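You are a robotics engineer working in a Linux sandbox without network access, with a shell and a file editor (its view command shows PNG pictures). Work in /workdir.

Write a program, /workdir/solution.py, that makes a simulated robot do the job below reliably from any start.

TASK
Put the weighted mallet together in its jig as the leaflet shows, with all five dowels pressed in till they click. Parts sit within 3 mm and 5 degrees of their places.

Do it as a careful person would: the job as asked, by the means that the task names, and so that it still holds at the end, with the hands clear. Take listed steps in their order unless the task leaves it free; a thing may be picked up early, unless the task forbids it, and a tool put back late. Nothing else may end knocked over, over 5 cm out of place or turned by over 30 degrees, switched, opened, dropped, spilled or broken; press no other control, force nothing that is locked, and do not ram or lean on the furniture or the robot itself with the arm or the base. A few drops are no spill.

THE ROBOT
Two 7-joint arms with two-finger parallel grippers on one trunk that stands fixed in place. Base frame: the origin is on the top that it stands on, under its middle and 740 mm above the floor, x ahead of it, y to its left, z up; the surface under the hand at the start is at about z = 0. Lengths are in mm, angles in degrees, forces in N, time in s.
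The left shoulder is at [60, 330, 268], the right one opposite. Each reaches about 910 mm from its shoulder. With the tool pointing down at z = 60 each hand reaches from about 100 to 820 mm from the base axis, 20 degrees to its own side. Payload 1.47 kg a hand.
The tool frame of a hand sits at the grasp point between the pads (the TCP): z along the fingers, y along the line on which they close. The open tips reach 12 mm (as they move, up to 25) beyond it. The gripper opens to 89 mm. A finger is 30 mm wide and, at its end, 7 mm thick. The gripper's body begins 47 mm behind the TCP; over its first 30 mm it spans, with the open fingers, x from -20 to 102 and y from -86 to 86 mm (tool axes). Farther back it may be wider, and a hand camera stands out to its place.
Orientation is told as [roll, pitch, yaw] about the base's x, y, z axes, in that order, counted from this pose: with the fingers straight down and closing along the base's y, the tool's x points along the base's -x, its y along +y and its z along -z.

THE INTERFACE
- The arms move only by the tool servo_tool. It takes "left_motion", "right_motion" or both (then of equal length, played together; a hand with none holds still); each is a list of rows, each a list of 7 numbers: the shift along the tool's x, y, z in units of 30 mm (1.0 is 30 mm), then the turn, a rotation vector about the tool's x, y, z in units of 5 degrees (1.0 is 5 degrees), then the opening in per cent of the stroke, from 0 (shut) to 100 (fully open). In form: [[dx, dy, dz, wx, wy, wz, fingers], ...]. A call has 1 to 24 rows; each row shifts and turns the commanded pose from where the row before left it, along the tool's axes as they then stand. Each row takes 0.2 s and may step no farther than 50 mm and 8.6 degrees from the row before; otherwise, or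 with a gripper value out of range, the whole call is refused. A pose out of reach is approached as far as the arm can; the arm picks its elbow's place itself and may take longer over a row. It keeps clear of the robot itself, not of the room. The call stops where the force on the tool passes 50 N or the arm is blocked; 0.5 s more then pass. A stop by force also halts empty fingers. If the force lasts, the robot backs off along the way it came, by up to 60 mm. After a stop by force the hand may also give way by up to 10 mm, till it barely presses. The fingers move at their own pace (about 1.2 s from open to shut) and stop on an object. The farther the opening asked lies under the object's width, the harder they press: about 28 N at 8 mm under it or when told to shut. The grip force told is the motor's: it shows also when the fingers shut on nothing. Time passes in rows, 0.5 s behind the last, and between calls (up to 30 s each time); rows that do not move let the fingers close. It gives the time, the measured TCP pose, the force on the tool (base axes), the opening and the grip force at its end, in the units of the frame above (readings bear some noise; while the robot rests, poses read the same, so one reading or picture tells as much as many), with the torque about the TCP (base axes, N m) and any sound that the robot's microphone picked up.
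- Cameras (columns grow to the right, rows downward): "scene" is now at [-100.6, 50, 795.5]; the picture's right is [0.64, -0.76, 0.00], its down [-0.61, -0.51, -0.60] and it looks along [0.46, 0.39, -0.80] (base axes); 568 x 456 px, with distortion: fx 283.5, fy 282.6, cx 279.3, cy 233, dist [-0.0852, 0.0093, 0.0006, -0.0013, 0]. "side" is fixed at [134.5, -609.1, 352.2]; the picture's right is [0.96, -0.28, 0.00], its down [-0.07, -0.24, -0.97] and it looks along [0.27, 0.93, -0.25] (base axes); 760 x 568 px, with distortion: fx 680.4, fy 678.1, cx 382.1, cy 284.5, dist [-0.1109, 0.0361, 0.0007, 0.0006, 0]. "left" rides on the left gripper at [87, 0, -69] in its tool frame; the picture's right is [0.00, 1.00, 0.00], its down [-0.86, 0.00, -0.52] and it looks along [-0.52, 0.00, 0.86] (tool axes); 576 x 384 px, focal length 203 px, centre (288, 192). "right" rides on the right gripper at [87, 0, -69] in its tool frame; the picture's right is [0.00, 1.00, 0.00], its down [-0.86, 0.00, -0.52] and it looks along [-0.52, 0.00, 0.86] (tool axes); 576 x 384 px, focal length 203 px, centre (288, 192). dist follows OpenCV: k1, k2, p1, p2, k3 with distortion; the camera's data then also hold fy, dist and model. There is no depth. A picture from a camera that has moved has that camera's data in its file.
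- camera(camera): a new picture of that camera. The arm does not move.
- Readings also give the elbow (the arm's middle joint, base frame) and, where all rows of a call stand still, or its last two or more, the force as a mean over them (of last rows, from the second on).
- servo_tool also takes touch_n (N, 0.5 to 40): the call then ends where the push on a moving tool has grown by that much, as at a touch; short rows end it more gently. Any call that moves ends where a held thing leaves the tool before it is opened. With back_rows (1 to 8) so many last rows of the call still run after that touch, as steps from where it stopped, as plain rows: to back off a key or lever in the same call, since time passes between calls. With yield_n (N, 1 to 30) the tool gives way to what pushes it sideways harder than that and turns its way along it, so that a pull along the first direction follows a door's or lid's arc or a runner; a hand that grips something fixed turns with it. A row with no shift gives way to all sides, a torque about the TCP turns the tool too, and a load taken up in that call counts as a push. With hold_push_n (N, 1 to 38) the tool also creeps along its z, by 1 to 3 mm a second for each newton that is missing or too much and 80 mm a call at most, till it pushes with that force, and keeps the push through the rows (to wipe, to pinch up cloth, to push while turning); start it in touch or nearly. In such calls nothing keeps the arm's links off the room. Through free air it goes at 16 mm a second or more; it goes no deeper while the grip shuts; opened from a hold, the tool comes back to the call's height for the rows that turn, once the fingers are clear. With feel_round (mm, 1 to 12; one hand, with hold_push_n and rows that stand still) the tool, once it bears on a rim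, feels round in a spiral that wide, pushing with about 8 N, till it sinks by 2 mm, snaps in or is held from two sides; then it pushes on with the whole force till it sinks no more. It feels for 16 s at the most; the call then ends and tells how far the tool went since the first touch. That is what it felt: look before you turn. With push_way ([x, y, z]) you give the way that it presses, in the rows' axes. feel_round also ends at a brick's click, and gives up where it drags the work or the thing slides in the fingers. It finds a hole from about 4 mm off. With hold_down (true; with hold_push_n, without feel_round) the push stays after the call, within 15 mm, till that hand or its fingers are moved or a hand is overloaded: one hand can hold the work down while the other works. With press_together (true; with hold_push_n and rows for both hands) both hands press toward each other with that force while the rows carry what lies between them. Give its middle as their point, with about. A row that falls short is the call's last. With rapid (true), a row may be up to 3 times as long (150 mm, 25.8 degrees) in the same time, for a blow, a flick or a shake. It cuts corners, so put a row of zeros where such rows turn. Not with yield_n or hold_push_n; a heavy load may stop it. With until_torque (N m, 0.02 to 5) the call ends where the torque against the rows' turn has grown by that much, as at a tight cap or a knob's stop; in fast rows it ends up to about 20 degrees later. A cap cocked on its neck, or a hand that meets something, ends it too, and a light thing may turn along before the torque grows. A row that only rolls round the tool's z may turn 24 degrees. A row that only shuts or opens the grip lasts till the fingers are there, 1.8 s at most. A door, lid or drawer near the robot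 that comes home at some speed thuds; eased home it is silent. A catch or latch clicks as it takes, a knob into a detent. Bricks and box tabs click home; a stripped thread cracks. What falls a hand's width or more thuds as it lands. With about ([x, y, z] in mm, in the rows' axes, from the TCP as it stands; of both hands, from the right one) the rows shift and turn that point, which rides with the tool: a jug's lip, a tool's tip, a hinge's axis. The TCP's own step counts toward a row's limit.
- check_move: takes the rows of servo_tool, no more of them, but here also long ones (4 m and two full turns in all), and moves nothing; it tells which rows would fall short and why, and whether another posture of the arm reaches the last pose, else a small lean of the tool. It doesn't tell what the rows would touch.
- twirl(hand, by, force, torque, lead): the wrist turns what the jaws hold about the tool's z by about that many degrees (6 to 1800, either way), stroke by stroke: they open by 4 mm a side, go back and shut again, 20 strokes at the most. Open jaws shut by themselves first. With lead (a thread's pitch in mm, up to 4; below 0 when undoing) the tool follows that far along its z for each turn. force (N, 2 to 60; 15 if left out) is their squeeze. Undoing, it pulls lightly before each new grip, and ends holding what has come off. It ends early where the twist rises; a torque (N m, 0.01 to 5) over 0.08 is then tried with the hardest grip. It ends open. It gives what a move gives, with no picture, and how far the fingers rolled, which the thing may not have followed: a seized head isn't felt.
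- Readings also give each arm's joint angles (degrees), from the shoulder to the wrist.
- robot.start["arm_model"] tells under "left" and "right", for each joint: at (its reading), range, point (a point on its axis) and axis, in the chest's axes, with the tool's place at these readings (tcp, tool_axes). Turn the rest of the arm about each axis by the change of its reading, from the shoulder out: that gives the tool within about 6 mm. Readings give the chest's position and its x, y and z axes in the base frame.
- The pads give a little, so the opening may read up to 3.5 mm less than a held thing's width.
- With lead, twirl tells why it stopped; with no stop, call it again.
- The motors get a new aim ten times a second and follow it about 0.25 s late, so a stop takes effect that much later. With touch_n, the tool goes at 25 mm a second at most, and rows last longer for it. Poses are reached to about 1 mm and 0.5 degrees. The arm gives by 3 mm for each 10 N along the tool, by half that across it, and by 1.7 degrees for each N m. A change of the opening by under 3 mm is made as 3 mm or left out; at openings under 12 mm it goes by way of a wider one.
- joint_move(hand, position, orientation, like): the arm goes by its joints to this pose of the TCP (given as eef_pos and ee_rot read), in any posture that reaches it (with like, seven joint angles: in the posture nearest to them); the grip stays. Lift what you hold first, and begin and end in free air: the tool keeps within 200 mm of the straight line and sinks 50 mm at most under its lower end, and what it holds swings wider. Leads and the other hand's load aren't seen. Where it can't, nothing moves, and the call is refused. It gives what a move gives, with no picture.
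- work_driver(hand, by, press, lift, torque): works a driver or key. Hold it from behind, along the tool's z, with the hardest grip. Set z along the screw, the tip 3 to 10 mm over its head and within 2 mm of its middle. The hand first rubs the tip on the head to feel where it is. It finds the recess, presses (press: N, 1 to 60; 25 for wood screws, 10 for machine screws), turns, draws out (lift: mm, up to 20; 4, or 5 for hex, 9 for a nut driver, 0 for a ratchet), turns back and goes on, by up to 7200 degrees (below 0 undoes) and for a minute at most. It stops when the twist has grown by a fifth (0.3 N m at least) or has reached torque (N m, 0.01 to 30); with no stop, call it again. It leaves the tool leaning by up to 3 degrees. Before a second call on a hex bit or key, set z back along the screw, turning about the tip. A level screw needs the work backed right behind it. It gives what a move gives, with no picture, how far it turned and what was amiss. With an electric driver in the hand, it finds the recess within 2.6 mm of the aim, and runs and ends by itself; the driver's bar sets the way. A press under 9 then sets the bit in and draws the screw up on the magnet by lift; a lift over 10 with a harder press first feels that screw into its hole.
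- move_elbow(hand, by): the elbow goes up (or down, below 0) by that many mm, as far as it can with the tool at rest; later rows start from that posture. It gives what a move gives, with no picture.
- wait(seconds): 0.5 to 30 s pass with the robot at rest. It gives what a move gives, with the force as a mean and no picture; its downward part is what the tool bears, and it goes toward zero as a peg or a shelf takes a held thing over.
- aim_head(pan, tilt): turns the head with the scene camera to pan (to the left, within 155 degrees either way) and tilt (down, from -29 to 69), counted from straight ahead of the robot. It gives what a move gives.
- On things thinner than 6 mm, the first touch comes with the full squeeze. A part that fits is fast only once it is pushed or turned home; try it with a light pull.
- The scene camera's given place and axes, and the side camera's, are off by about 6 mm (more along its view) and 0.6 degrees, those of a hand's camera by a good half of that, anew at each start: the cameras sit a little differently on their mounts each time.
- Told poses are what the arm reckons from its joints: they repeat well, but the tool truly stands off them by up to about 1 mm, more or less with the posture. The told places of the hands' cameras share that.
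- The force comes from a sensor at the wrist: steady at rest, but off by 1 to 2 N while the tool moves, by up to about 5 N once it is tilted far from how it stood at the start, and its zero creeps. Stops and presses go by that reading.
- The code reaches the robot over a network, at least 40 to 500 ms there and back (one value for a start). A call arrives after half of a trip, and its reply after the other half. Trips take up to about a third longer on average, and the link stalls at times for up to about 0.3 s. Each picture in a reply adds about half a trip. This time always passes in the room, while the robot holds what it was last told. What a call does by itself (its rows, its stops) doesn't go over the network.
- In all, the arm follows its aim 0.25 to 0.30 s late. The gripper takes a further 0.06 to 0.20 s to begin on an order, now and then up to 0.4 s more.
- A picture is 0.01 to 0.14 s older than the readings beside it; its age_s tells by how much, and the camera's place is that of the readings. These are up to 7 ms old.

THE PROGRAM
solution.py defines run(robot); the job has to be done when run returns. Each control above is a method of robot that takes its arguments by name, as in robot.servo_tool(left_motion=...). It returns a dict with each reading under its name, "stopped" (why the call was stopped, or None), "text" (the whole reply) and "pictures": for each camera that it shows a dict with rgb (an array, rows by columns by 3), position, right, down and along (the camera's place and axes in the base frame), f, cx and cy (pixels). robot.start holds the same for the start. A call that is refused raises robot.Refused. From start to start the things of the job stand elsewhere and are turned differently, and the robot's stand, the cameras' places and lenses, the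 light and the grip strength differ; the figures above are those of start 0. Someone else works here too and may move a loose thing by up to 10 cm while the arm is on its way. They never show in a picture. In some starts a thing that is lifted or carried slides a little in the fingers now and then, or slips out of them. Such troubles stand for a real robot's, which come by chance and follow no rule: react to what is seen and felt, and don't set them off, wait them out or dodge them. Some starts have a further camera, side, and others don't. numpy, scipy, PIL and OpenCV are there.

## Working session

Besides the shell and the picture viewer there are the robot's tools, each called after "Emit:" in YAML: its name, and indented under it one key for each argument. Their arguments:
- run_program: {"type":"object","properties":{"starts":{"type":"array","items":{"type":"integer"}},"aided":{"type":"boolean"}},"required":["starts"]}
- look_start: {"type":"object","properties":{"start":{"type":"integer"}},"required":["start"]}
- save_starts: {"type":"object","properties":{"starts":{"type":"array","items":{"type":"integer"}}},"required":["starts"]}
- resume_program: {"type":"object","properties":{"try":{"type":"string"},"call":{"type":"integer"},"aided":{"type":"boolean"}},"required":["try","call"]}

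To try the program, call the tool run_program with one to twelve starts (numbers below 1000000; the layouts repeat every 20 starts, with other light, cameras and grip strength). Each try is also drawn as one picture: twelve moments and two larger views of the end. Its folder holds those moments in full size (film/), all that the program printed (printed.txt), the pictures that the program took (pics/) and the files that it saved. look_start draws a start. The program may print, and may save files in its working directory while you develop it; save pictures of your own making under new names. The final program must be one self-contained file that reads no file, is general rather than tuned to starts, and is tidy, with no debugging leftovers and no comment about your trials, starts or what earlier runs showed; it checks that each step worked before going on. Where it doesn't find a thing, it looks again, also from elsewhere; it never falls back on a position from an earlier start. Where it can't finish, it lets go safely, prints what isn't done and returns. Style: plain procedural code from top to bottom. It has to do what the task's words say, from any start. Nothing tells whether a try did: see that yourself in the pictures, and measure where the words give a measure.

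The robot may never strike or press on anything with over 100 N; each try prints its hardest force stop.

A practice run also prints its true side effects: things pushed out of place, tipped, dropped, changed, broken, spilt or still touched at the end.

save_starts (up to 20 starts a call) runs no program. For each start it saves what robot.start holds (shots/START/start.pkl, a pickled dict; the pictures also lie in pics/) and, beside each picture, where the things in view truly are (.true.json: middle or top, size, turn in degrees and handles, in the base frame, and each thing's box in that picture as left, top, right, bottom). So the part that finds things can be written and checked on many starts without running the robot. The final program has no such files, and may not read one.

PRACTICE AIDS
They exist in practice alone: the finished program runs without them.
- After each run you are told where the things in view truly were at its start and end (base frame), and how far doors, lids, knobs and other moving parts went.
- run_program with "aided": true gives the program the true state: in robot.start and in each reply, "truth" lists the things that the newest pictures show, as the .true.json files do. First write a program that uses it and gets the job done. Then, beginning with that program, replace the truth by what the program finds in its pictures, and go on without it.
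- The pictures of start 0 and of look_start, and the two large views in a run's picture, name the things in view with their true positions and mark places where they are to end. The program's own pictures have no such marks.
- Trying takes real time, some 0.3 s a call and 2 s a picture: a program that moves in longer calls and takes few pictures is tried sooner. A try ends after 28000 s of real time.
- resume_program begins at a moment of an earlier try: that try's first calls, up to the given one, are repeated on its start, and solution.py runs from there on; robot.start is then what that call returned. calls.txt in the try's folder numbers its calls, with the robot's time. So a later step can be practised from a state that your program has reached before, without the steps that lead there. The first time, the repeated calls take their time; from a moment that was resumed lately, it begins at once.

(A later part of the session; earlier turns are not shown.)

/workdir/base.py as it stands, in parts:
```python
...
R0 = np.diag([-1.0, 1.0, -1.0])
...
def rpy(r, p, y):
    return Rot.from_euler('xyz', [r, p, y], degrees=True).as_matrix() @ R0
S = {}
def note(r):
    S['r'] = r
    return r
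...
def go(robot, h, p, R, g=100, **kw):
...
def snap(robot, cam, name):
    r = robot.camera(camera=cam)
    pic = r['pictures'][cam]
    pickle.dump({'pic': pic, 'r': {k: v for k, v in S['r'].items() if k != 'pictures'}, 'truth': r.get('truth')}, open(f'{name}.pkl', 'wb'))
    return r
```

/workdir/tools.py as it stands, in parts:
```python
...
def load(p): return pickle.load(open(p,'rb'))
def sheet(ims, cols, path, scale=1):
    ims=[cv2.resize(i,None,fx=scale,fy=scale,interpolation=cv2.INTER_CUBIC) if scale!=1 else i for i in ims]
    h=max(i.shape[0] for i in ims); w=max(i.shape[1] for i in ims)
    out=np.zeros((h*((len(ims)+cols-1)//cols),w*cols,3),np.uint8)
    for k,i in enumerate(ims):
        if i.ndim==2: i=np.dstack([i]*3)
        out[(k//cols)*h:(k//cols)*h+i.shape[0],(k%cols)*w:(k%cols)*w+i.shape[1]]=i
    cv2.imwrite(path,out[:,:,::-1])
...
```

View /workdir/v/a.png

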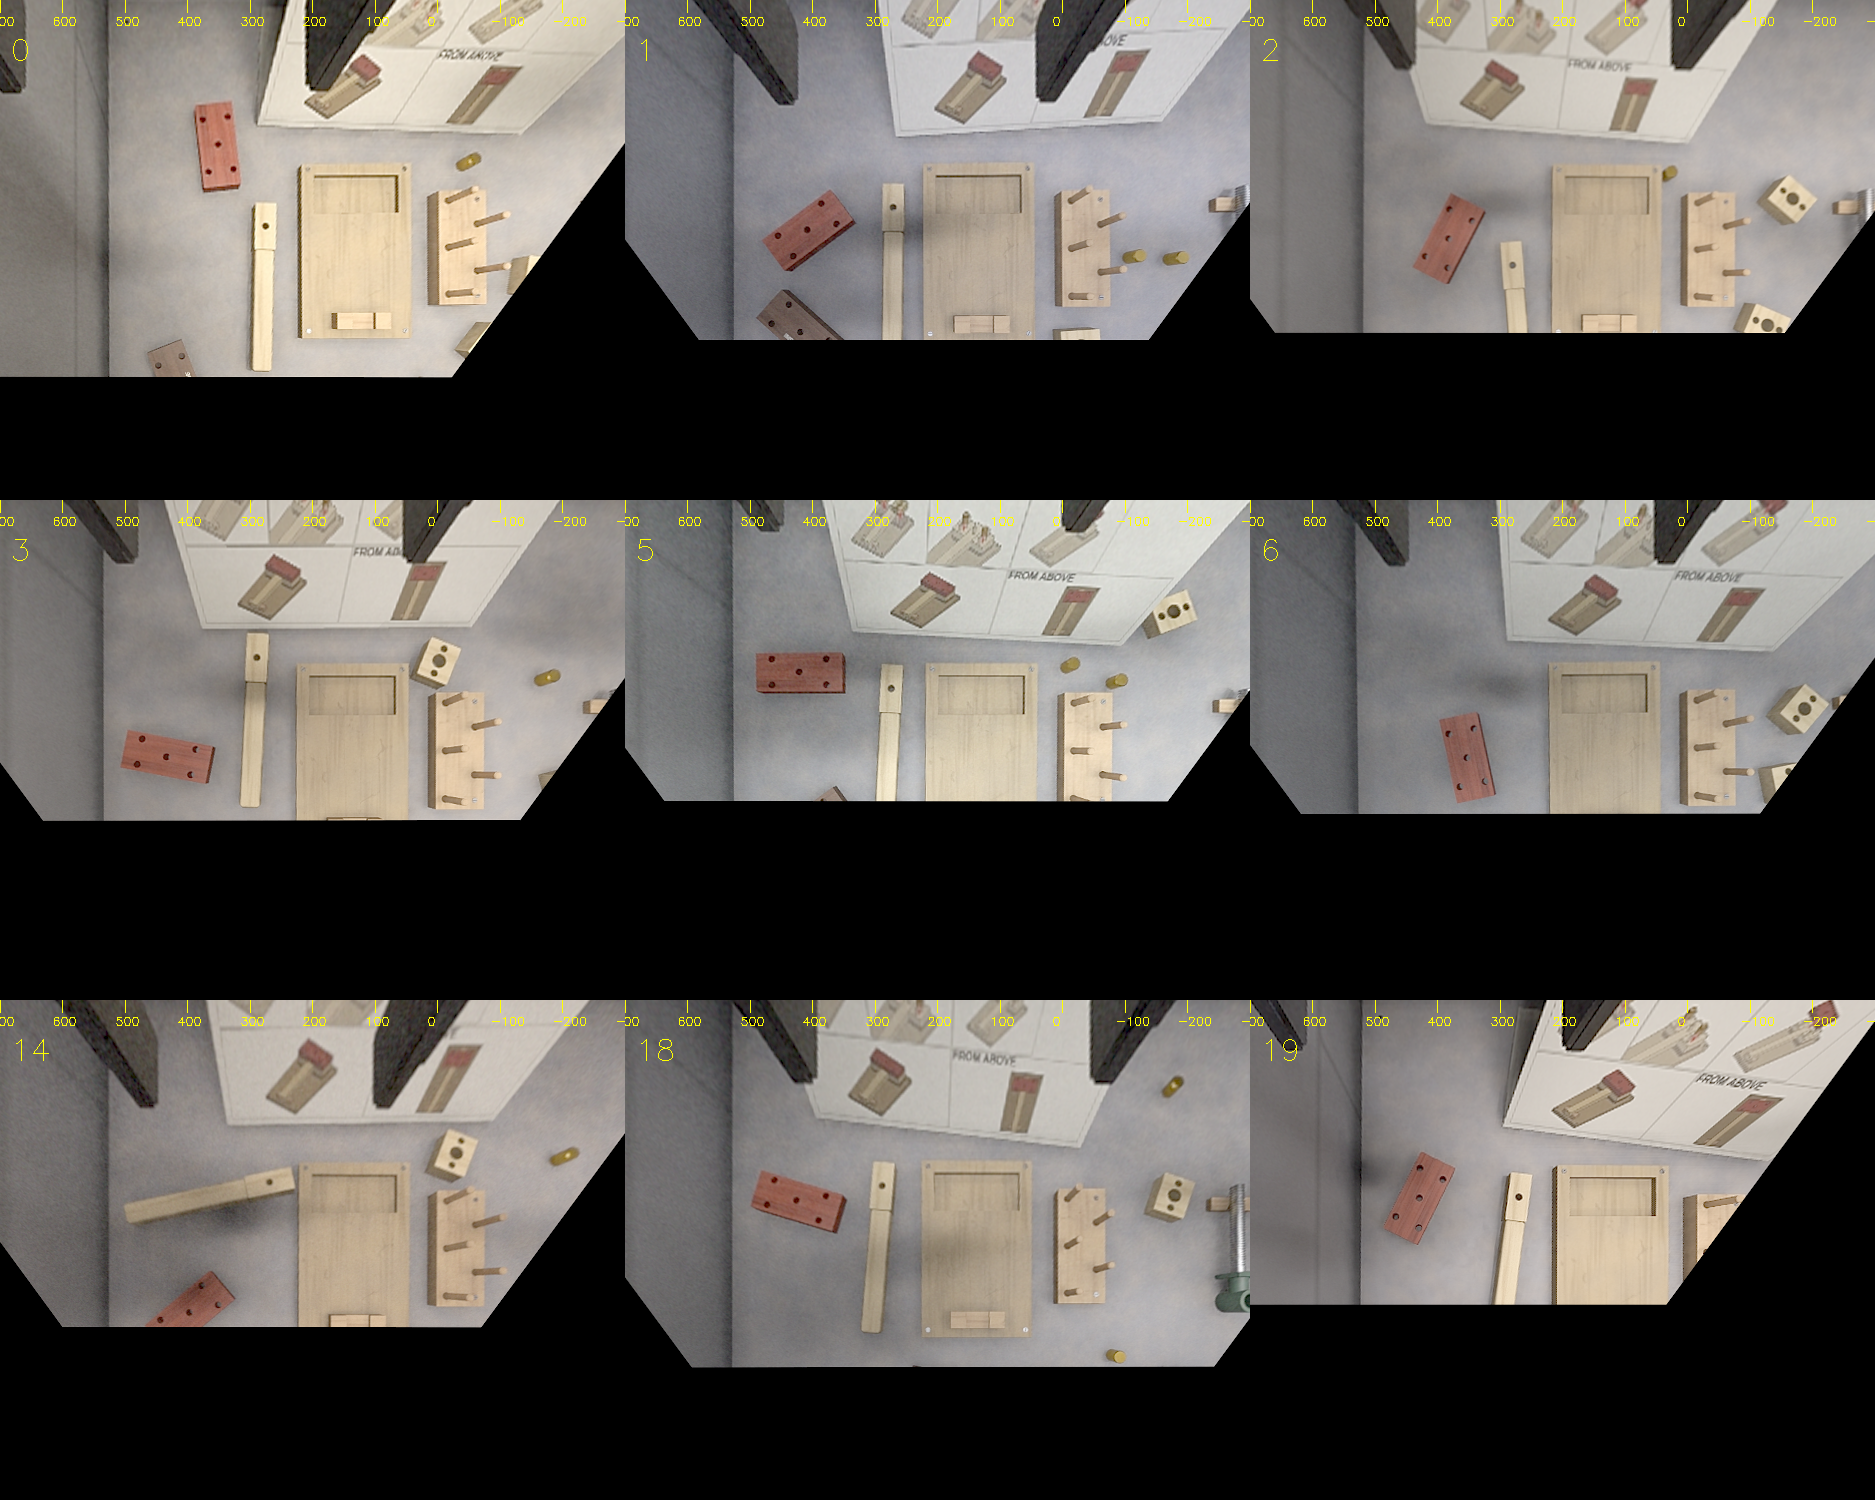

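```bash
cd /workdir; cat >> base.py <<'EOF'
def fk(h, q):
    m = S['model'][h]; chest = np.array([0, 0, 268.0])
    R = np.eye(3); t = np.zeros(3); pts = []; ax = []; Rs = []
    for i in range(7):
        a = np.array(m['axis'][i]); a /= np.linalg.norm(a); p = np.array(m['point'][i])
        pts.append(R @ p + t + chest); ax.append(R @ a)
        Ri = cv2.Rodrigues(a * np.radians(q[i] - m['at'][i]))[0]
        t = t + R @ (p - Ri @ p); R = R @ Ri
    return R @ np.array(m['tcp']) + t + chest, R @ np.array(m['tool_axes']).T, np.array(pts), np.array(ax)
def ik(h, p, R, seed, W=(1, 1, 1, 1, 1, 1, 1)):
    q = np.array(seed, float); W = np.array(W, float)
    for it in range(100):
        pp, RR, pts, ax = fk(h, q)
        e = np.r_[(p - pp) / 300, Rot.from_matrix(R @ RR.T).as_rotvec()]
        if np.abs(e).max() < 1e-4: return q
        J = np.vstack([np.cross(ax, pp - pts).T / 300, ax.T]) * W
        dq = W * (J.T @ np.linalg.solve(J @ J.T + 1e-4 * np.eye(6), e))
        q += np.degrees(dq) * min(1, 0.3 / np.abs(dq).max())
    return None
def upright(h, p, R, j3=0.0):
    s = -1 if h == 'left' else 1
    phi = math.degrees(math.atan2(p[1] + s * 330, p[0] - 60))
    yaw = math.degrees(math.atan2(R[1, 0], R[0, 0]))
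    j7 = s * ((phi - yaw + 180) % 360 - 180)
    return ik(h, np.array(p, float), R, [s * phi - j3, 0, j3, 130, 0, 50, j7], (1, 1, 0, 1, 1, 1, 1))
def eul(R):
    return Rot.from_matrix(R @ R0.T).as_euler('xyz', degrees=True)
def jm(robot, h, p, R, like=None):
    if like is None: like = upright(h, p, R)
    t0 = S['r']['time_s']
    try:
        r = note(robot.joint_move(hand=h, position=[float(v) for v in p], orientation=eul(R).tolist(), like=[float(v) for v in like]))
    except robot.Refused as e:
        print('REFUSED', p, np.round(like), e); return None
    print('jm', h, np.round(p, 1), np.round(like, 1), '->', r[h + '_eef_pos'], r[h + '_ee_rot'], r[h + '_joint angles'], 'dt', round(r['time_s'] - t0, 1), r['stopped'])
    return r
EOF
cat > ex2.py <<'EOF'
def run(robot):
    note(robot.start); S['model'] = robot.start['arm_model']
    go(robot, 'right', [350, -300, 300], rpy(0, 0, 0))
    r = jm(robot, 'left', [400, 240, 300], rpy(0, 0, 180)); print(r['text'])
    snap(robot, 'left', 'j0'); snap(robot, 'left', 'j0b')
    k = 1
    for p, a in [([470, 240, 120], (0, 0, 180)), ([380, 240, 150], (0, 0, 180)), ([280, 240, 120], (0, 0, 180)), ([470, 240, 60], (0, 0, 180)),
                 ([470, 240, 120], (0, 0, 90)), ([470, 240, 60], (0, 0, 90)), ([330, 200, 140], (0, 0, 90)), ([380, 130, 120], (0, 0, 90)),
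                 ([380, 130, 120], (0, 0, 180)), ([380, 90, 120], (0, 0, 270)), ([470, 240, 120], (0, 0, 270)), ([470, 240, 60], (0, 0, 270)), ([330, 240, 100], (0, 0, 270)),
                 ([380, 240, 130], (0, 25, 270)), ([380, 240, 130], (0, 25, 180)), ([380, 240, 130], (0, 25, 90))]:
        jm(robot, 'left', p, rpy(*a)); snap(robot, 'left', f'j{k}'); k += 1
        if k in (3, 9, 13): snap(robot, 'scene', f's{k}'); snap(robot, 'side', f'd{k}')
    jm(robot, 'left', [400, 240, 150], rpy(0, 0, 180))
    # small steps
    for d in [(0.3, 0, 0), (0.3, 0, 0), (0.3, 0, 0), (-0.3, 0, 0), (-0.3, 0, 0), (0, 0.5, 0), (0, 0.5, 0), (0, -0.5, 0), (0, 0, 1), (0, 0, 1), (0, 0, 0), (0, 0, 0), (0, 0, 10), (0, 0, 10), (0, 0, -10), (0, 0, -10)]:
        r = note(robot.servo_tool(left_motion=[[d[0] / 30, d[1] / 30, d[2] / 30, 0, 0, 0, 100]]))
        print('small', d, r['left_eef_pos'], r['left_ee_rot'], r['time_s'])
    # finger tips against the jig plate
    for g in (100, 75, 65, 45, 35, 22, 11, 0):
        go(robot, 'left', [380, 240, 50], rpy(0, 0, 180), g)
        r = note(robot.servo_tool(left_motion=[[0, 0, 0, 0, 0, 0, g]]))
        snap(robot, 'left', f'g{g}')
        r = note(robot.servo_tool(left_motion=[[0, 0, 2 / 30, 0, 0, 0, g]] * 20, touch_n=3))
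        print('touch', g, r['left_finger_gap'], r['left_eef_pos'], r['left_contact_force'], r['stopped'], r['time_s'])
    go(robot, 'left', [380, 240, 200], rpy(0, 0, 180), 100)
    for n, p, a in [('red0', [543, 465, 60], (0, 0, 186)), ('red1', [543, 465, 100], (0, 0, 90)), ('han0', [330, 396, 60], (0, 0, 180)), ('han1', [330, 396, 100], (0, 0, 90)), ('han2', [230, 396, 100], (0, 0, 180)),
                    ('mk0', [168, 526, 100], (0, 0, 202)), ('mk1', [168, 526, 50], (0, 0, 202)), (None, [300, 400, 200], (0, 0, 180)), (None, [300, 150, 200], (0, 0, 180)), ('bl0', [228, 48, 50], (0, 0, 141)), ('bl1', [198, 48, 90], (0, 0, 180)), ('w0', [517, 70, 60], (0, 0, 150)), (None, [450, 70, 200], (0, 0, 150))]:
        jm(robot, 'left', p, rpy(*a))
        if n: snap(robot, 'left', n)
    print('refusal tests')
    r = robot.check_move(left_motion=[[10, 0, 0, 0, 0, 0, 100], [10, 0, 0, 0, 0, 0, 100]]); print(r)
EOF
cat base.py ex2.py > solution.py
```

```text
(no output)
```

Emit:
run_program:
  starts: [0]
  aided: true

```text
start 0: the program ran to its end; ended at 164 s after 116 calls; force stops 0; side effects: none; picture: runs/003_start0/film.png
truly, at the start (base frame, mm): marked cheek middle [168.0, 526.0, 9.0], turned 22.0 degrees; mallet handle middle [319.0, 396.0, 11.0], turned -91.0 degrees; red cheek middle [543.0, 465.0, 9.0], turned -174.0 degrees; core block middle [228.0, 48.0, 11.0], turned -129.0 degrees; brass weight middle [168.0, 139.0, 11.0], turned -4.0 degrees; core block middle [334.0, -29.0, 11.0], turned 80.0 degrees; brass weight middle [517.0, 70.0, 11.0], turned 36.0 degrees; dowel middle [308.0, 112.0, 31.0], turned -90.0 degrees; dowel middle [344.0, 68.0, 31.0], turned -90.0 degrees; dowel middle [380.0, 112.0, 31.0],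 turned -90.0 degrees; dowel middle [416.0, 68.0, 31.0], turned -90.0 degrees; dowel middle [452.0, 112.0, 31.0], turned -90.0 degrees; leaflet middle [669.0, 187.0, 133.0], turned -92.0 degrees; vice screw middle [376.0, -151.0, 18.0], turned -89.0 degrees; vice screw middle [376.0, -221.0, 18.0], turned -91.0 degrees; vice screw middle [376.0, -286.0, 18.0], turned -88.0 degrees
truly, at the end (base frame, mm): marked cheek middle [168.0, 526.0, 9.0], turned 22.0 degrees; mallet handle middle [319.0, 396.0, 11.0], turned -91.0 degrees; red cheek middle [543.0, 465.0, 9.0], turned -174.0 degrees; core block middle [228.0, 48.0, 11.0], turned -129.0 degrees; brass weight middle [168.0, 139.0, 11.0], turned -4.0 degrees; core block middle [334.0, -29.0, 11.0], turned 80.0 degrees; brass weight middle [517.0, 70.0, 11.0], turned 36.0 degrees; dowel middle [308.0, 112.0, 31.0], turned -90.0 degrees; dowel middle [344.0, 68.0, 31.0], turned -90.0 degrees; dowel middle [380.0, 112.0, 31.0], turned -90.0 degrees; dowel middle [416.0, 68.0, 31.0], turned -90.0 degrees; dowel middle [452.0, 112.0, 31.0], turned -90.0 degrees; leaflet middle [669.0, 187.0, 133.0], turned -92.0 degrees; vice screw middle [376.0, -286.0, 18.0], turned -88.0 degrees; vice screw middle [376.0, -221.0, 18.0], turned -91.0 degrees; vice screw middle [376.0, -151.0, 18.0], turned -89.0 degrees
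 'left hand would fall short: row 1, 2 (row 1: the arm is stretched; short by 69.0 mm and 0.0 degrees; no clear posture reaches the last pose from here)', 'left hand would fall short': 'row 1, 2 (row 1: the arm is stretched; short by 69.0 mm and 0.0 degrees; no clear posture reaches the last pose from here)', 'truth': [{'name': 'marked cheek', 'centre': [168.0, 526.0, 9.0], 'size': [130.0, 58.0, 18.0], 'yaw': 22.0, 'tilt': 0, 'foot_top_z': [0.0, 18.0]}, {'name': 'mallet handle', 'centre': [319.0, 396.0, 11.0], 'size': [32.0, 261.0, 22.0], 'yaw': -91.0, 'tilt': 0, 'foot_top_z': [0.0, 22.0]}, {'name': 'red cheek', 'centre': [543.0, 465.0, 9.0], 'size': [130.0, 58.0, 18.0], 'yaw': -174.0, 'tilt': 0, 'foot_top_z': [0.0, 18.0]}, {'name': 'core block', 'centre': [228.0, 48.0, 11.0], 'size': [48.0, 58.0, 22.0], 'yaw': -129.0, 'tilt': 0, 'foot_top_z': [0.0, 22.0]}, {'name': 'brass weight', 'centre': [168.0, 139.0, 11.0], 'size': [20.0, 20.0, 21.0], 'yaw': -4.0, 'tilt': 0, 'foot_top_z': [0.0, 21.0]}, {'name': 'core block', 'centre': [334.0, -29.0, 11.0], 'size': [48.0, 58.0, 22.0], 'yaw': 80.0, 'tilt': 0, 'foot_top_z': [0.0, 22.0]}, {'name': 'brass weight', 'centre': [517.0, 70.0, 11.0], 'size': [20.0, 20.0, 21.0], 'yaw': 36.0, 'tilt': 0, 'foot_top_z': [0.0, 21.0]}, {'name': 'dowel', 'centre': [308.0, 112.0, 31.0], 'size': [10.0, 10.0, 54.0], 'yaw': -90.0, 'tilt': 0, 'foot_top_z': [4.0, 58.0]}, {'name': 'dowel', 'centre': [344.0, 68.0, 31.0], 'size': [10.0, 10.0, 54.0], 'yaw': -90.0, 'tilt': 0, 'foot_top_z': [4.0, 58.0]}, {'name': 'dowel', 'centre': [380.0, 112.0, 31.0], 'size': [10.0, 10.0, 54.0], 'yaw': -90.0, 'tilt': 0, 'foot_top_z': [4.0, 58.0]}, {'name': 'dowel', 'centre': [416.0, 68.0, 31.0], 'size': [10.0, 10.0, 54.0], 'yaw': -90.0, 'tilt': 0, 'foot_top_z': [4.0, 58.0]}, {'name':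 'dowel', 'centre': [452.0, 112.0, 31.0], 'size': [10.0, 10.0, 54.0], 'yaw': -90.0, 'tilt': 0, 'foot_top_z': [4.0, 58.0]}, {'name': 'leaflet', 'centre': [669.0, 187.0, 133.0], 'size': [420.0, 193.0, 265.0], 'yaw': -92.0, 'tilt': 0, 'foot_top_z': [0.0, 265.0]}, {'name': 'vice screw', 'centre': [376.0, -286.0, 18.0], 'size': [36.0, 195.0, 36.0], 'yaw': -88.0, 'tilt': 0, 'foot_top_z': [0.0, 36.0]}, {'name': 'vice screw', 'centre': [376.0, -221.0, 18.0], 'size': [36.0, 195.0, 36.0], 'yaw': -91.0, 'tilt': 0, 'foot_top_z': [0.0, 36.0]}, {'name': 'vice screw', 'centre': [376.0, -151.0, 18.0], 'size': [36.0, 195.0, 36.0], 'yaw': -89.0, 'tilt': 0, 'foot_top_z': [0.0, 36.0]}], 'pictures': {}}
```

```bash
cd /workdir; cat runs/*start0/printed.txt | cut -c1-260
```

```text
go right [ 350 -300  300] -> [350.3, -299.4, 300.3] [0.0, 0.0, 0.0] [14.2, -37.3, -6.1, 137.6, -3.8, 79.6, -169.9] F [0.0, 0.2, -0.1] gap 88.7 t 3.7 []
jm left [400 240 300] [ 14.8 -24.8   0.  129.1   0.   75.8  14.8] -> [400.6, 240.0, 299.7] [-0.1, 0.0, 179.7] [14.1, -24.6, 0.6, 129.0, 0.2, 75.8, 14.3] dt 3.6 None
time_s: 7.3
left_eef_pos: [400.6, 240.0, 299.7]
left_ee_rot: [-0.1, 0.0, 179.7]
left_contact_force: [-0.1, 0.0, -0.2]
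left_moment: [0.0, 0.0, -0.01]
left_finger_gap: 88.7
left_grasp_force: 0.1
left_joint angles: [14.1, -24.6, 0.6, 129.0, 0.2, 75.8, 14.3]
left_elbow: [-11.9, 347.9, 555.9]
right_eef_pos: [350.3, -299.4, 300.2]
right_ee_rot: [0.0, 0.0, 0.0]
right_contact_force: [0.2, 0.0, -0.1]
right_moment: [-0.02, 0.03, 0.0]
right_finger_gap: 88.7
right_grasp_force: 0.0
right_joint angles: [14.2, -37.3, -6.1, 137.6, -3.8, 79.7, -169.9]
right_elbow: [-70.9, -369.0, 533.1]
chest position: [0.1, 0.1, 267.9]
chest axes: [[1.0, 0.0, 0.0], [0.0, 1.0, 0.0], [0.0, 0.0, 1.0]]
head pan, tilt: [40.1, 53.0]
jm left [470 240 120] [ 12.4  -0.2   0.  136.6   0.   43.6  12.4] -> [469.5, 240.4, 120.1] [-0.1, -0.3, 179.8] [12.6, -0.2, -0.3, 136.4, 0.0, 44.0, 12.2] dt 2.9 None
jm left [380 240 150] [ 15.7 -20.6   0.  151.2   0.   49.4  15.7] -> [379.7, 240.5, 149.5] [0.0, 0.1, 179.9] [14.1, -20.7, 1.7, 151.3, 0.7, 49.3, 15.0] dt 2.1 None
jm left [280 240 120] [ 22.3 -41.    0.  170.2   0.   50.7  22.3] -> [279.7, 240.2, 119.8] [-0.1, 0.1, 179.8] [21.6, -41.1, 0.8, 170.4, 0.5, 50.7, 21.7] dt 3.5 None
jm left [470 240  60] [ 12.4   7.8   0.  139.1  -0.   33.2  12.4] -> [470.1, 240.0, 59.5] [0.0, -0.2, 179.9] [16.6, 8.0, -4.2, 138.8, 1.1, 33.4, 11.5] dt 2.7 None
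jm left [470 240 120] [ 12.4  -0.2   0.  136.6   0.   43.6 -77.6] -> [469.5, 240.3, 119.8] [-0.2, -0.1, 89.9] [12.3, -0.4, 0.1, 136.9, -0.2, 43.4, -77.5] dt 3.5 None
jm left [470 240  60] [ 12.4   7.8   0.  139.1  -0.   33.2 -77.6] -> [469.9, 240.3, 59.8] [-0.1, -0.1, 90.0] [12.2, 7.8, 0.2, 139.2, -0.3, 33.0, -77.3] dt 1.9 None
jm left [330 200 140] [ 25.7 -26.9   0.  157.9   0.   49.  -64.3] -> [329.5, 199.9, 140.1] [-0.4, -0.1, 90.0] [25.8, -27.3, 0.1, 158.2, -0.3, 48.7, -63.9] dt 2.4 None
jm left [380 130 120] [ 32.   -7.9   0.  145.1   0.   42.8 -58. ] -> [379.8, 130.8, 119.6] [-0.2, -0.1, 90.0] [28.1, -8.1, 4.0, 145.3, 0.5, 42.6, -58.4] dt 2.9 None
jm left [380 130 120] [ 32.   -7.9   0.  145.1   0.   42.8  32. ] -> [380.2, 129.7, 120.0] [0.1, 0.0, -180.0] [26.2, -7.9, 5.9, 145.1, 1.2, 42.7, 31.1] dt 5.4 None
jm left [380  90 120] [ 36.9  -3.7   0.  140.6   0.   43.1 126.9] -> [380.3, 90.2, 120.3] [0.0, 0.2, -89.8] [28.0, -3.7, 8.9, 140.5, 0.6, 43.3, 126.7] dt 3.6 None
jm left [470 240 120] [ 12.4  -0.2   0.  136.6   0.   43.6 102.4] -> [469.8, 240.9, 119.8] [-0.1, 0.1, -89.8] [15.7, -0.2, -3.4, 136.6, -0.1, 43.7, 102.5] dt 2.1 None
jm left [470 240  60] [ 12.4   7.8   0.  139.1  -0.   33.2 102.4] -> [469.7, 240.0, 59.9] [-0.1, 0.2, -89.9] [15.6, 7.8, -3.1, 139.0, 0.4, 33.3, 102.3] dt 2.0 None
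jm left [330 240 100] [ 18.4 -24.4   0.  163.8   0.   40.6 108.4] -> [329.9, 239.7, 100.2] [0.2, 0.2, -89.9] [18.1, -24.5, 0.6, 163.9, 0.0, 40.5, 108.8] dt 3.6 None
jm left [380 240 130] [ 28.8  -8.7   0.  144.1 -25.4  59.9 134.6] -> [380.6, 239.4, 130.0] [0.1, 25.0, -89.9] [27.1, -8.7, 1.7, 144.1, -25.2, 59.6, 134.5] dt 2.2 None
jm left [380 240 130] [ 15.5 -31.8   0.  172.6 -23.7  16.3  36.9] -> [380.5, 239.8, 130.2] [-0.2, 25.0, -179.9] [15.4, -31.6, 0.1, 172.5, -24.3, 16.4, 37.6] dt 3.8 None
jm left [380 240 130] [   2.7  -18.     0.   154.9   34.9   47.5 -112.2] -> [380.4, 240.2, 129.8] [-0.1, 24.8, 89.9] [4.4, -18.0, -1.5, 155.0, 34.2, 47.1, -111.7] dt 4.6 None
jm left [400 240 150] [ 14.8 -16.6   0.  147.7   0.   48.9  14.8] -> [399.6, 239.5, 150.5] [0.0, 0.1, -179.8] [13.2, -16.7, 1.7, 147.8, 0.6, 48.8, 14.7] dt 4.2 None
small (0.3, 0, 0) [400.6, 240.3, 150.3] [0.0, 0.1, -179.8] 61.9
small (0.3, 0, 0) [400.4, 240.1, 150.2] [0.0, 0.1, -179.8] 63.1
small (0.3, 0, 0) [400.4, 240.1, 150.2] [0.0, 0.1, -179.8] 64.2
small (-0.3, 0, 0) [400.4, 240.1, 150.2] [0.0, 0.1, -179.8] 65.4
small (-0.3, 0, 0) [400.4, 240.1, 150.2] [0.0, 0.1, -179.8] 66.5
small (0, 0.5, 0) [400.4, 240.1, 150.2] [0.0, 0.1, -179.8] 67.7
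small (0, 0.5, 0) [400.1, 238.6, 150.1] [0.0, 0.1, -179.8] 68.8
small (0, -0.5, 0) [400.4, 239.9, 150.1] [0.0, 0.1, -179.8] 70.0
small (0, 0, 1) [400.3, 240.1, 148.9] [0.0, 0.1, -179.8] 71.1
small (0, 0, 1) [400.3, 240.0, 148.0] [0.0, 0.1, -179.8] 72.2
small (0, 0, 0) [400.3, 240.0, 148.1] [0.0, 0.1, -179.8] 73.4
small (0, 0, 0) [400.3, 240.0, 148.1] [0.0, 0.1, -179.8] 74.5
small (0, 0, 10) [400.1, 239.3, 138.4] [0.0, 0.0, -179.8] 75.7
small (0, 0, 10) [399.9, 239.2, 128.0] [0.0, 0.0, -179.8] 76.8
small (0, 0, -10) [400.6, 239.7, 138.6] [0.0, 0.1, -179.8] 78.0
small (0, 0, -10) [400.2, 239.3, 147.7] [0.0, 0.1, -179.8] 79.1
go left [380 240  50] -> [379.5, 240.2, 50.7] [-0.1, -0.2, 179.7] [13.2, -4.7, 2.6, 156.8, 0.4, 28.1, 15.1] F [0.3, 0.1, 0.2] gap 88.7 t 80.6 []
touch 100 88.7 [379.6, 240.4, 28.1] [-0.3, -0.1, 0.5] stopped in row 13 (left hand): the force on the tool changed by as much as was asked; the commanded pose now lies on the row's line, as far along as the tool got 85.9
go left [380 240  50] -> [380.2, 239.5, 50.4] [0.0, 0.2, -180.0] [13.1, -4.7, 2.8, 157.0, 0.5, 27.5, 15.4] F [0.4, -0.2, 0.3] gap 66.6 t 87.0 []
touch 75 66.6 [380.1, 240.0, 35.2] [-0.2, -0.3, 0.9] stopped in row 9 (left hand): the force on the tool changed by as much as was asked; the commanded pose now lies on the row's line, as far along as the tool got 91.5
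go left [380 240  50] -> [380.1, 239.7, 50.0] [0.0, 0.2, 179.9] [13.0, -4.7, 2.8, 157.1, 0.4, 27.4, 15.4] F [0.0, -0.2, 0.2] gap 58.1 t 93.2 []
touch 65 58.1 [380.3, 239.8, 37.3] [0.5, -0.2, 0.5] stopped in row 8 (left hand): the force on the tool changed by as much as was asked; the commanded pose now lies on the row's line, as far along as the tool got 97.5
go left [380 240  50] -> [379.9, 239.9, 50.2] [0.0, 0.1, -179.6] [12.9, -4.7, 2.9, 157.1, 0.4, 27.5, 15.9] F [0.1, -0.2, -0.1] gap 40.1 t 99.2 []
touch 45 40.1 [380.4, 239.5, 40.1] [-0.1, -0.1, 0.6] stopped in row 7 (left hand): the force on the tool changed by as much as was asked; the commanded pose now lies on the row's line, as far along as the tool got 103.2
go left [380 240  50] -> [379.1, 240.7, 49.4] [0.0, 0.1, 179.9] [12.9, -4.7, 2.9, 157.2, 0.4, 27.4, 15.3] F [0.3, -0.2, 0.1] gap 30.9 t 104.9 []
touch 35 30.9 [379.4, 240.6, 40.8] [-0.2, -0.1, 0.7] stopped in row 7 (left hand): the force on the tool changed by as much as was asked; the commanded pose now lies on the row's line, as far along as the tool got 108.9
go left [380 240  50] -> [379.7, 239.9, 49.6] [0.0, 0.0, 179.9] [12.9, -4.6, 3.0, 157.0, 0.4, 27.5, 15.4] F [0.3, -0.1, 0.1] gap 20.1 t 110.7 []
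touch 22 20.1 [380.0, 239.9, 41.1] [-0.1, -0.4, 0.4] stopped in row 7 (left hand): the force on the tool changed by as much as was asked; the commanded pose now lies on the row's line, as far along as the tool got 114.6
go left [380 240  50] -> [379.7, 239.9, 50.0] [0.0, 0.0, 179.9] [12.8, -4.6, 3.0, 157.0, 0.5, 27.6, 15.3] F [0.2, -0.3, 0.0] gap 9.9 t 116.3 []
touch 11 9.9 [380.2, 239.8, 40.9] [-0.2, -0.1, 0.5] stopped in row 7 (left hand): the force on the tool changed by as much as was asked; the commanded pose now lies on the row's line, as far along as the tool got 120.2
go left [380 240  50] -> [379.8, 239.9, 50.2] [0.0, 0.0, -179.6] [12.8, -4.6, 3.1, 157.0, 0.5, 27.7, 15.8] F [0.3, -0.1, -0.1] gap 0.0 t 121.9 []
touch 0 0.0 [379.9, 240.2, 40.2] [0.2, -0.3, 0.3] stopped in row 7 (left hand): the force on the tool changed by as much as was asked; the commanded pose now lies on the row's line, as far along as the tool got 125.9
go left [380 240 200] -> [380.4, 240.2, 200.4] [0.2, 0.0, 179.8] [12.7, -25.4, 2.6, 146.0, 1.6, 59.2, 14.1] F [1.0, -0.6, 0.8] gap 88.7 t 127.6 []
jm left [543 465  60] [-15.6  20.2   0.  121.   -0.   38.9  -9.6] -> [542.8, 465.2, 59.2] [-0.1, -0.1, -174.0] [-14.9, 20.3, -0.7, 121.0, 0.2, 38.8, -9.8] dt 2.1 None
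jm left [543 465 100] [ -15.6   15.7    0.   119.7   -0.    44.7 -105.6] -> [542.7, 464.6, 100.3] [-0.3, 0.0, 90.0] [-17.1, 15.4, 1.5, 120.0, -0.4, 44.3, -105.4] dt 3.5 None
jm left [330 396  60] [-13.7 -17.5   0.  167.1   0.   30.4 -13.7] -> [329.7, 396.2, 59.7] [-0.1, 0.1, -179.9] [-13.4, -17.6, -0.4, 167.4, -0.3, 30.1, -13.4] dt 3.5 None
jm left [330 396 100] [ -13.7  -26.     0.   165.     0.    41.  -103.7] -> [330.3, 396.1, 100.4] [-0.2, -0.1, 90.0] [-14.5, -26.2, 0.8, 165.1, 0.5, 40.9, -104.1] dt 3.5 None
jm left [230 396 100] [-21.2 -59.3   0.  181.3   0.   58.  -21.2] -> [230.1, 395.6, 99.9] [-0.2, 0.1, -179.9] [-13.0, -60.2, -12.0, 181.2, -12.3, 58.8, -12.6] dt 3.5 None
jm left [168 526 100] [-61.1 -42.1   0.  174.5   0.   47.6 -39.1] -> [168.0, 526.0, 100.0] [0.1, -0.1, -158.0] [-61.9, -41.9, 0.9, 174.4, 0.9, 47.6, -39.8] dt 2.7 None
jm left [168 526  50] [-61.1 -28.9   0.  177.8   0.   31.2 -39.1] -> [167.5, 525.9, 50.0] [0.0, -0.2, -158.0] [-61.6, -28.8, 0.7, 177.7, 0.4, 31.3, -39.4] dt 2.2 None
jm left [300 400 200] [-16.3 -45.3   0.  158.6   0.   66.6 -16.3] -> [300.5, 399.8, 199.9] [-0.3, 0.0, -179.9] [-15.7, -45.3, -0.1, 158.7, -0.5, 66.5, -15.6] dt 2.6 None
jm left [300 150 200] [ 36.9 -32.6   0.  151.3   0.   61.3  36.9] -> [299.9, 150.1, 200.5] [-0.3, 0.1, -179.9] [35.6, -32.5, 1.4, 151.1, 0.5, 61.6, 36.7] dt 2.2 None
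jm left [228  48  50] [ 59.2  -5.3   0.  157.8  -0.   27.6  20.2] -> [228.1, 48.1, 49.8] [0.0, 0.0, 141.2] [57.2, -5.3, 2.1, 157.8, 0.5, 27.4, 20.0] dt 1.7 None
jm left [198  48  90] [ 63.9 -15.9   0.  159.    0.   36.9  63.9] -> [198.2, 47.9, 90.3] [0.0, 0.1, -179.9] [61.1, -15.9, 3.1, 159.0, 1.2, 36.9, 63.2] dt 2.7 None
jm left [517  70  60] [ 29.6  23.9   0.  115.1  -0.   41.   -0.4] -> [517.4, 70.2, 59.2] [0.0, -0.1, 150.0] [29.8, 24.1, -0.2, 115.0, 0.1, 41.1, -0.5] dt 2.9 None
jm left [450  70 200] [ 33.7   1.5   0.  120.    0.   58.5   3.7] -> [449.3, 69.6, 200.6] [-0.1, 0.4, 150.1] [32.0, 1.1, 1.8, 120.3, -0.2, 58.2, 4.0] dt 2.2 None
refusal tests
{'stopped': None, 'text': 'left hand would fall short: row 1, 2 (row 1: the arm is stretched; short by 69.0 mm and 0.0 degrees; no clear posture reaches the last pose from here)', 'left hand would fall short': 'row 1, 2 (row 1: the arm is stretched; short by 6
```

```bash
cd /workdir; python -c "
from tools import *
d='runs/003_start0/'
sheet([load(d+n+'.pkl')['pic']['rgb'] for n in ['j0','j1','j2','j3','j4','j5','j6','j8','j9','j10','j12','j15']],3,'v/a.png',1.15)
sheet([load(d+n+'.pkl')['pic']['rgb'] for n in ['red0','red1','han0','han1','mk0','mk1','bl0','bl1','w0','g65','g22','g0']],3,'v/b.png',1.15)
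a=load(d+'j0.pkl')['pic'];b=load(d+'j0b.pkl')['pic']
print(np.std(a['rgb'].astype(float)-b['rgb']),a['position'],b['position'])
"
```

```text
4.118171521841768 [487.8 240.7 369.2] [487.8 240.7 369.2]
```

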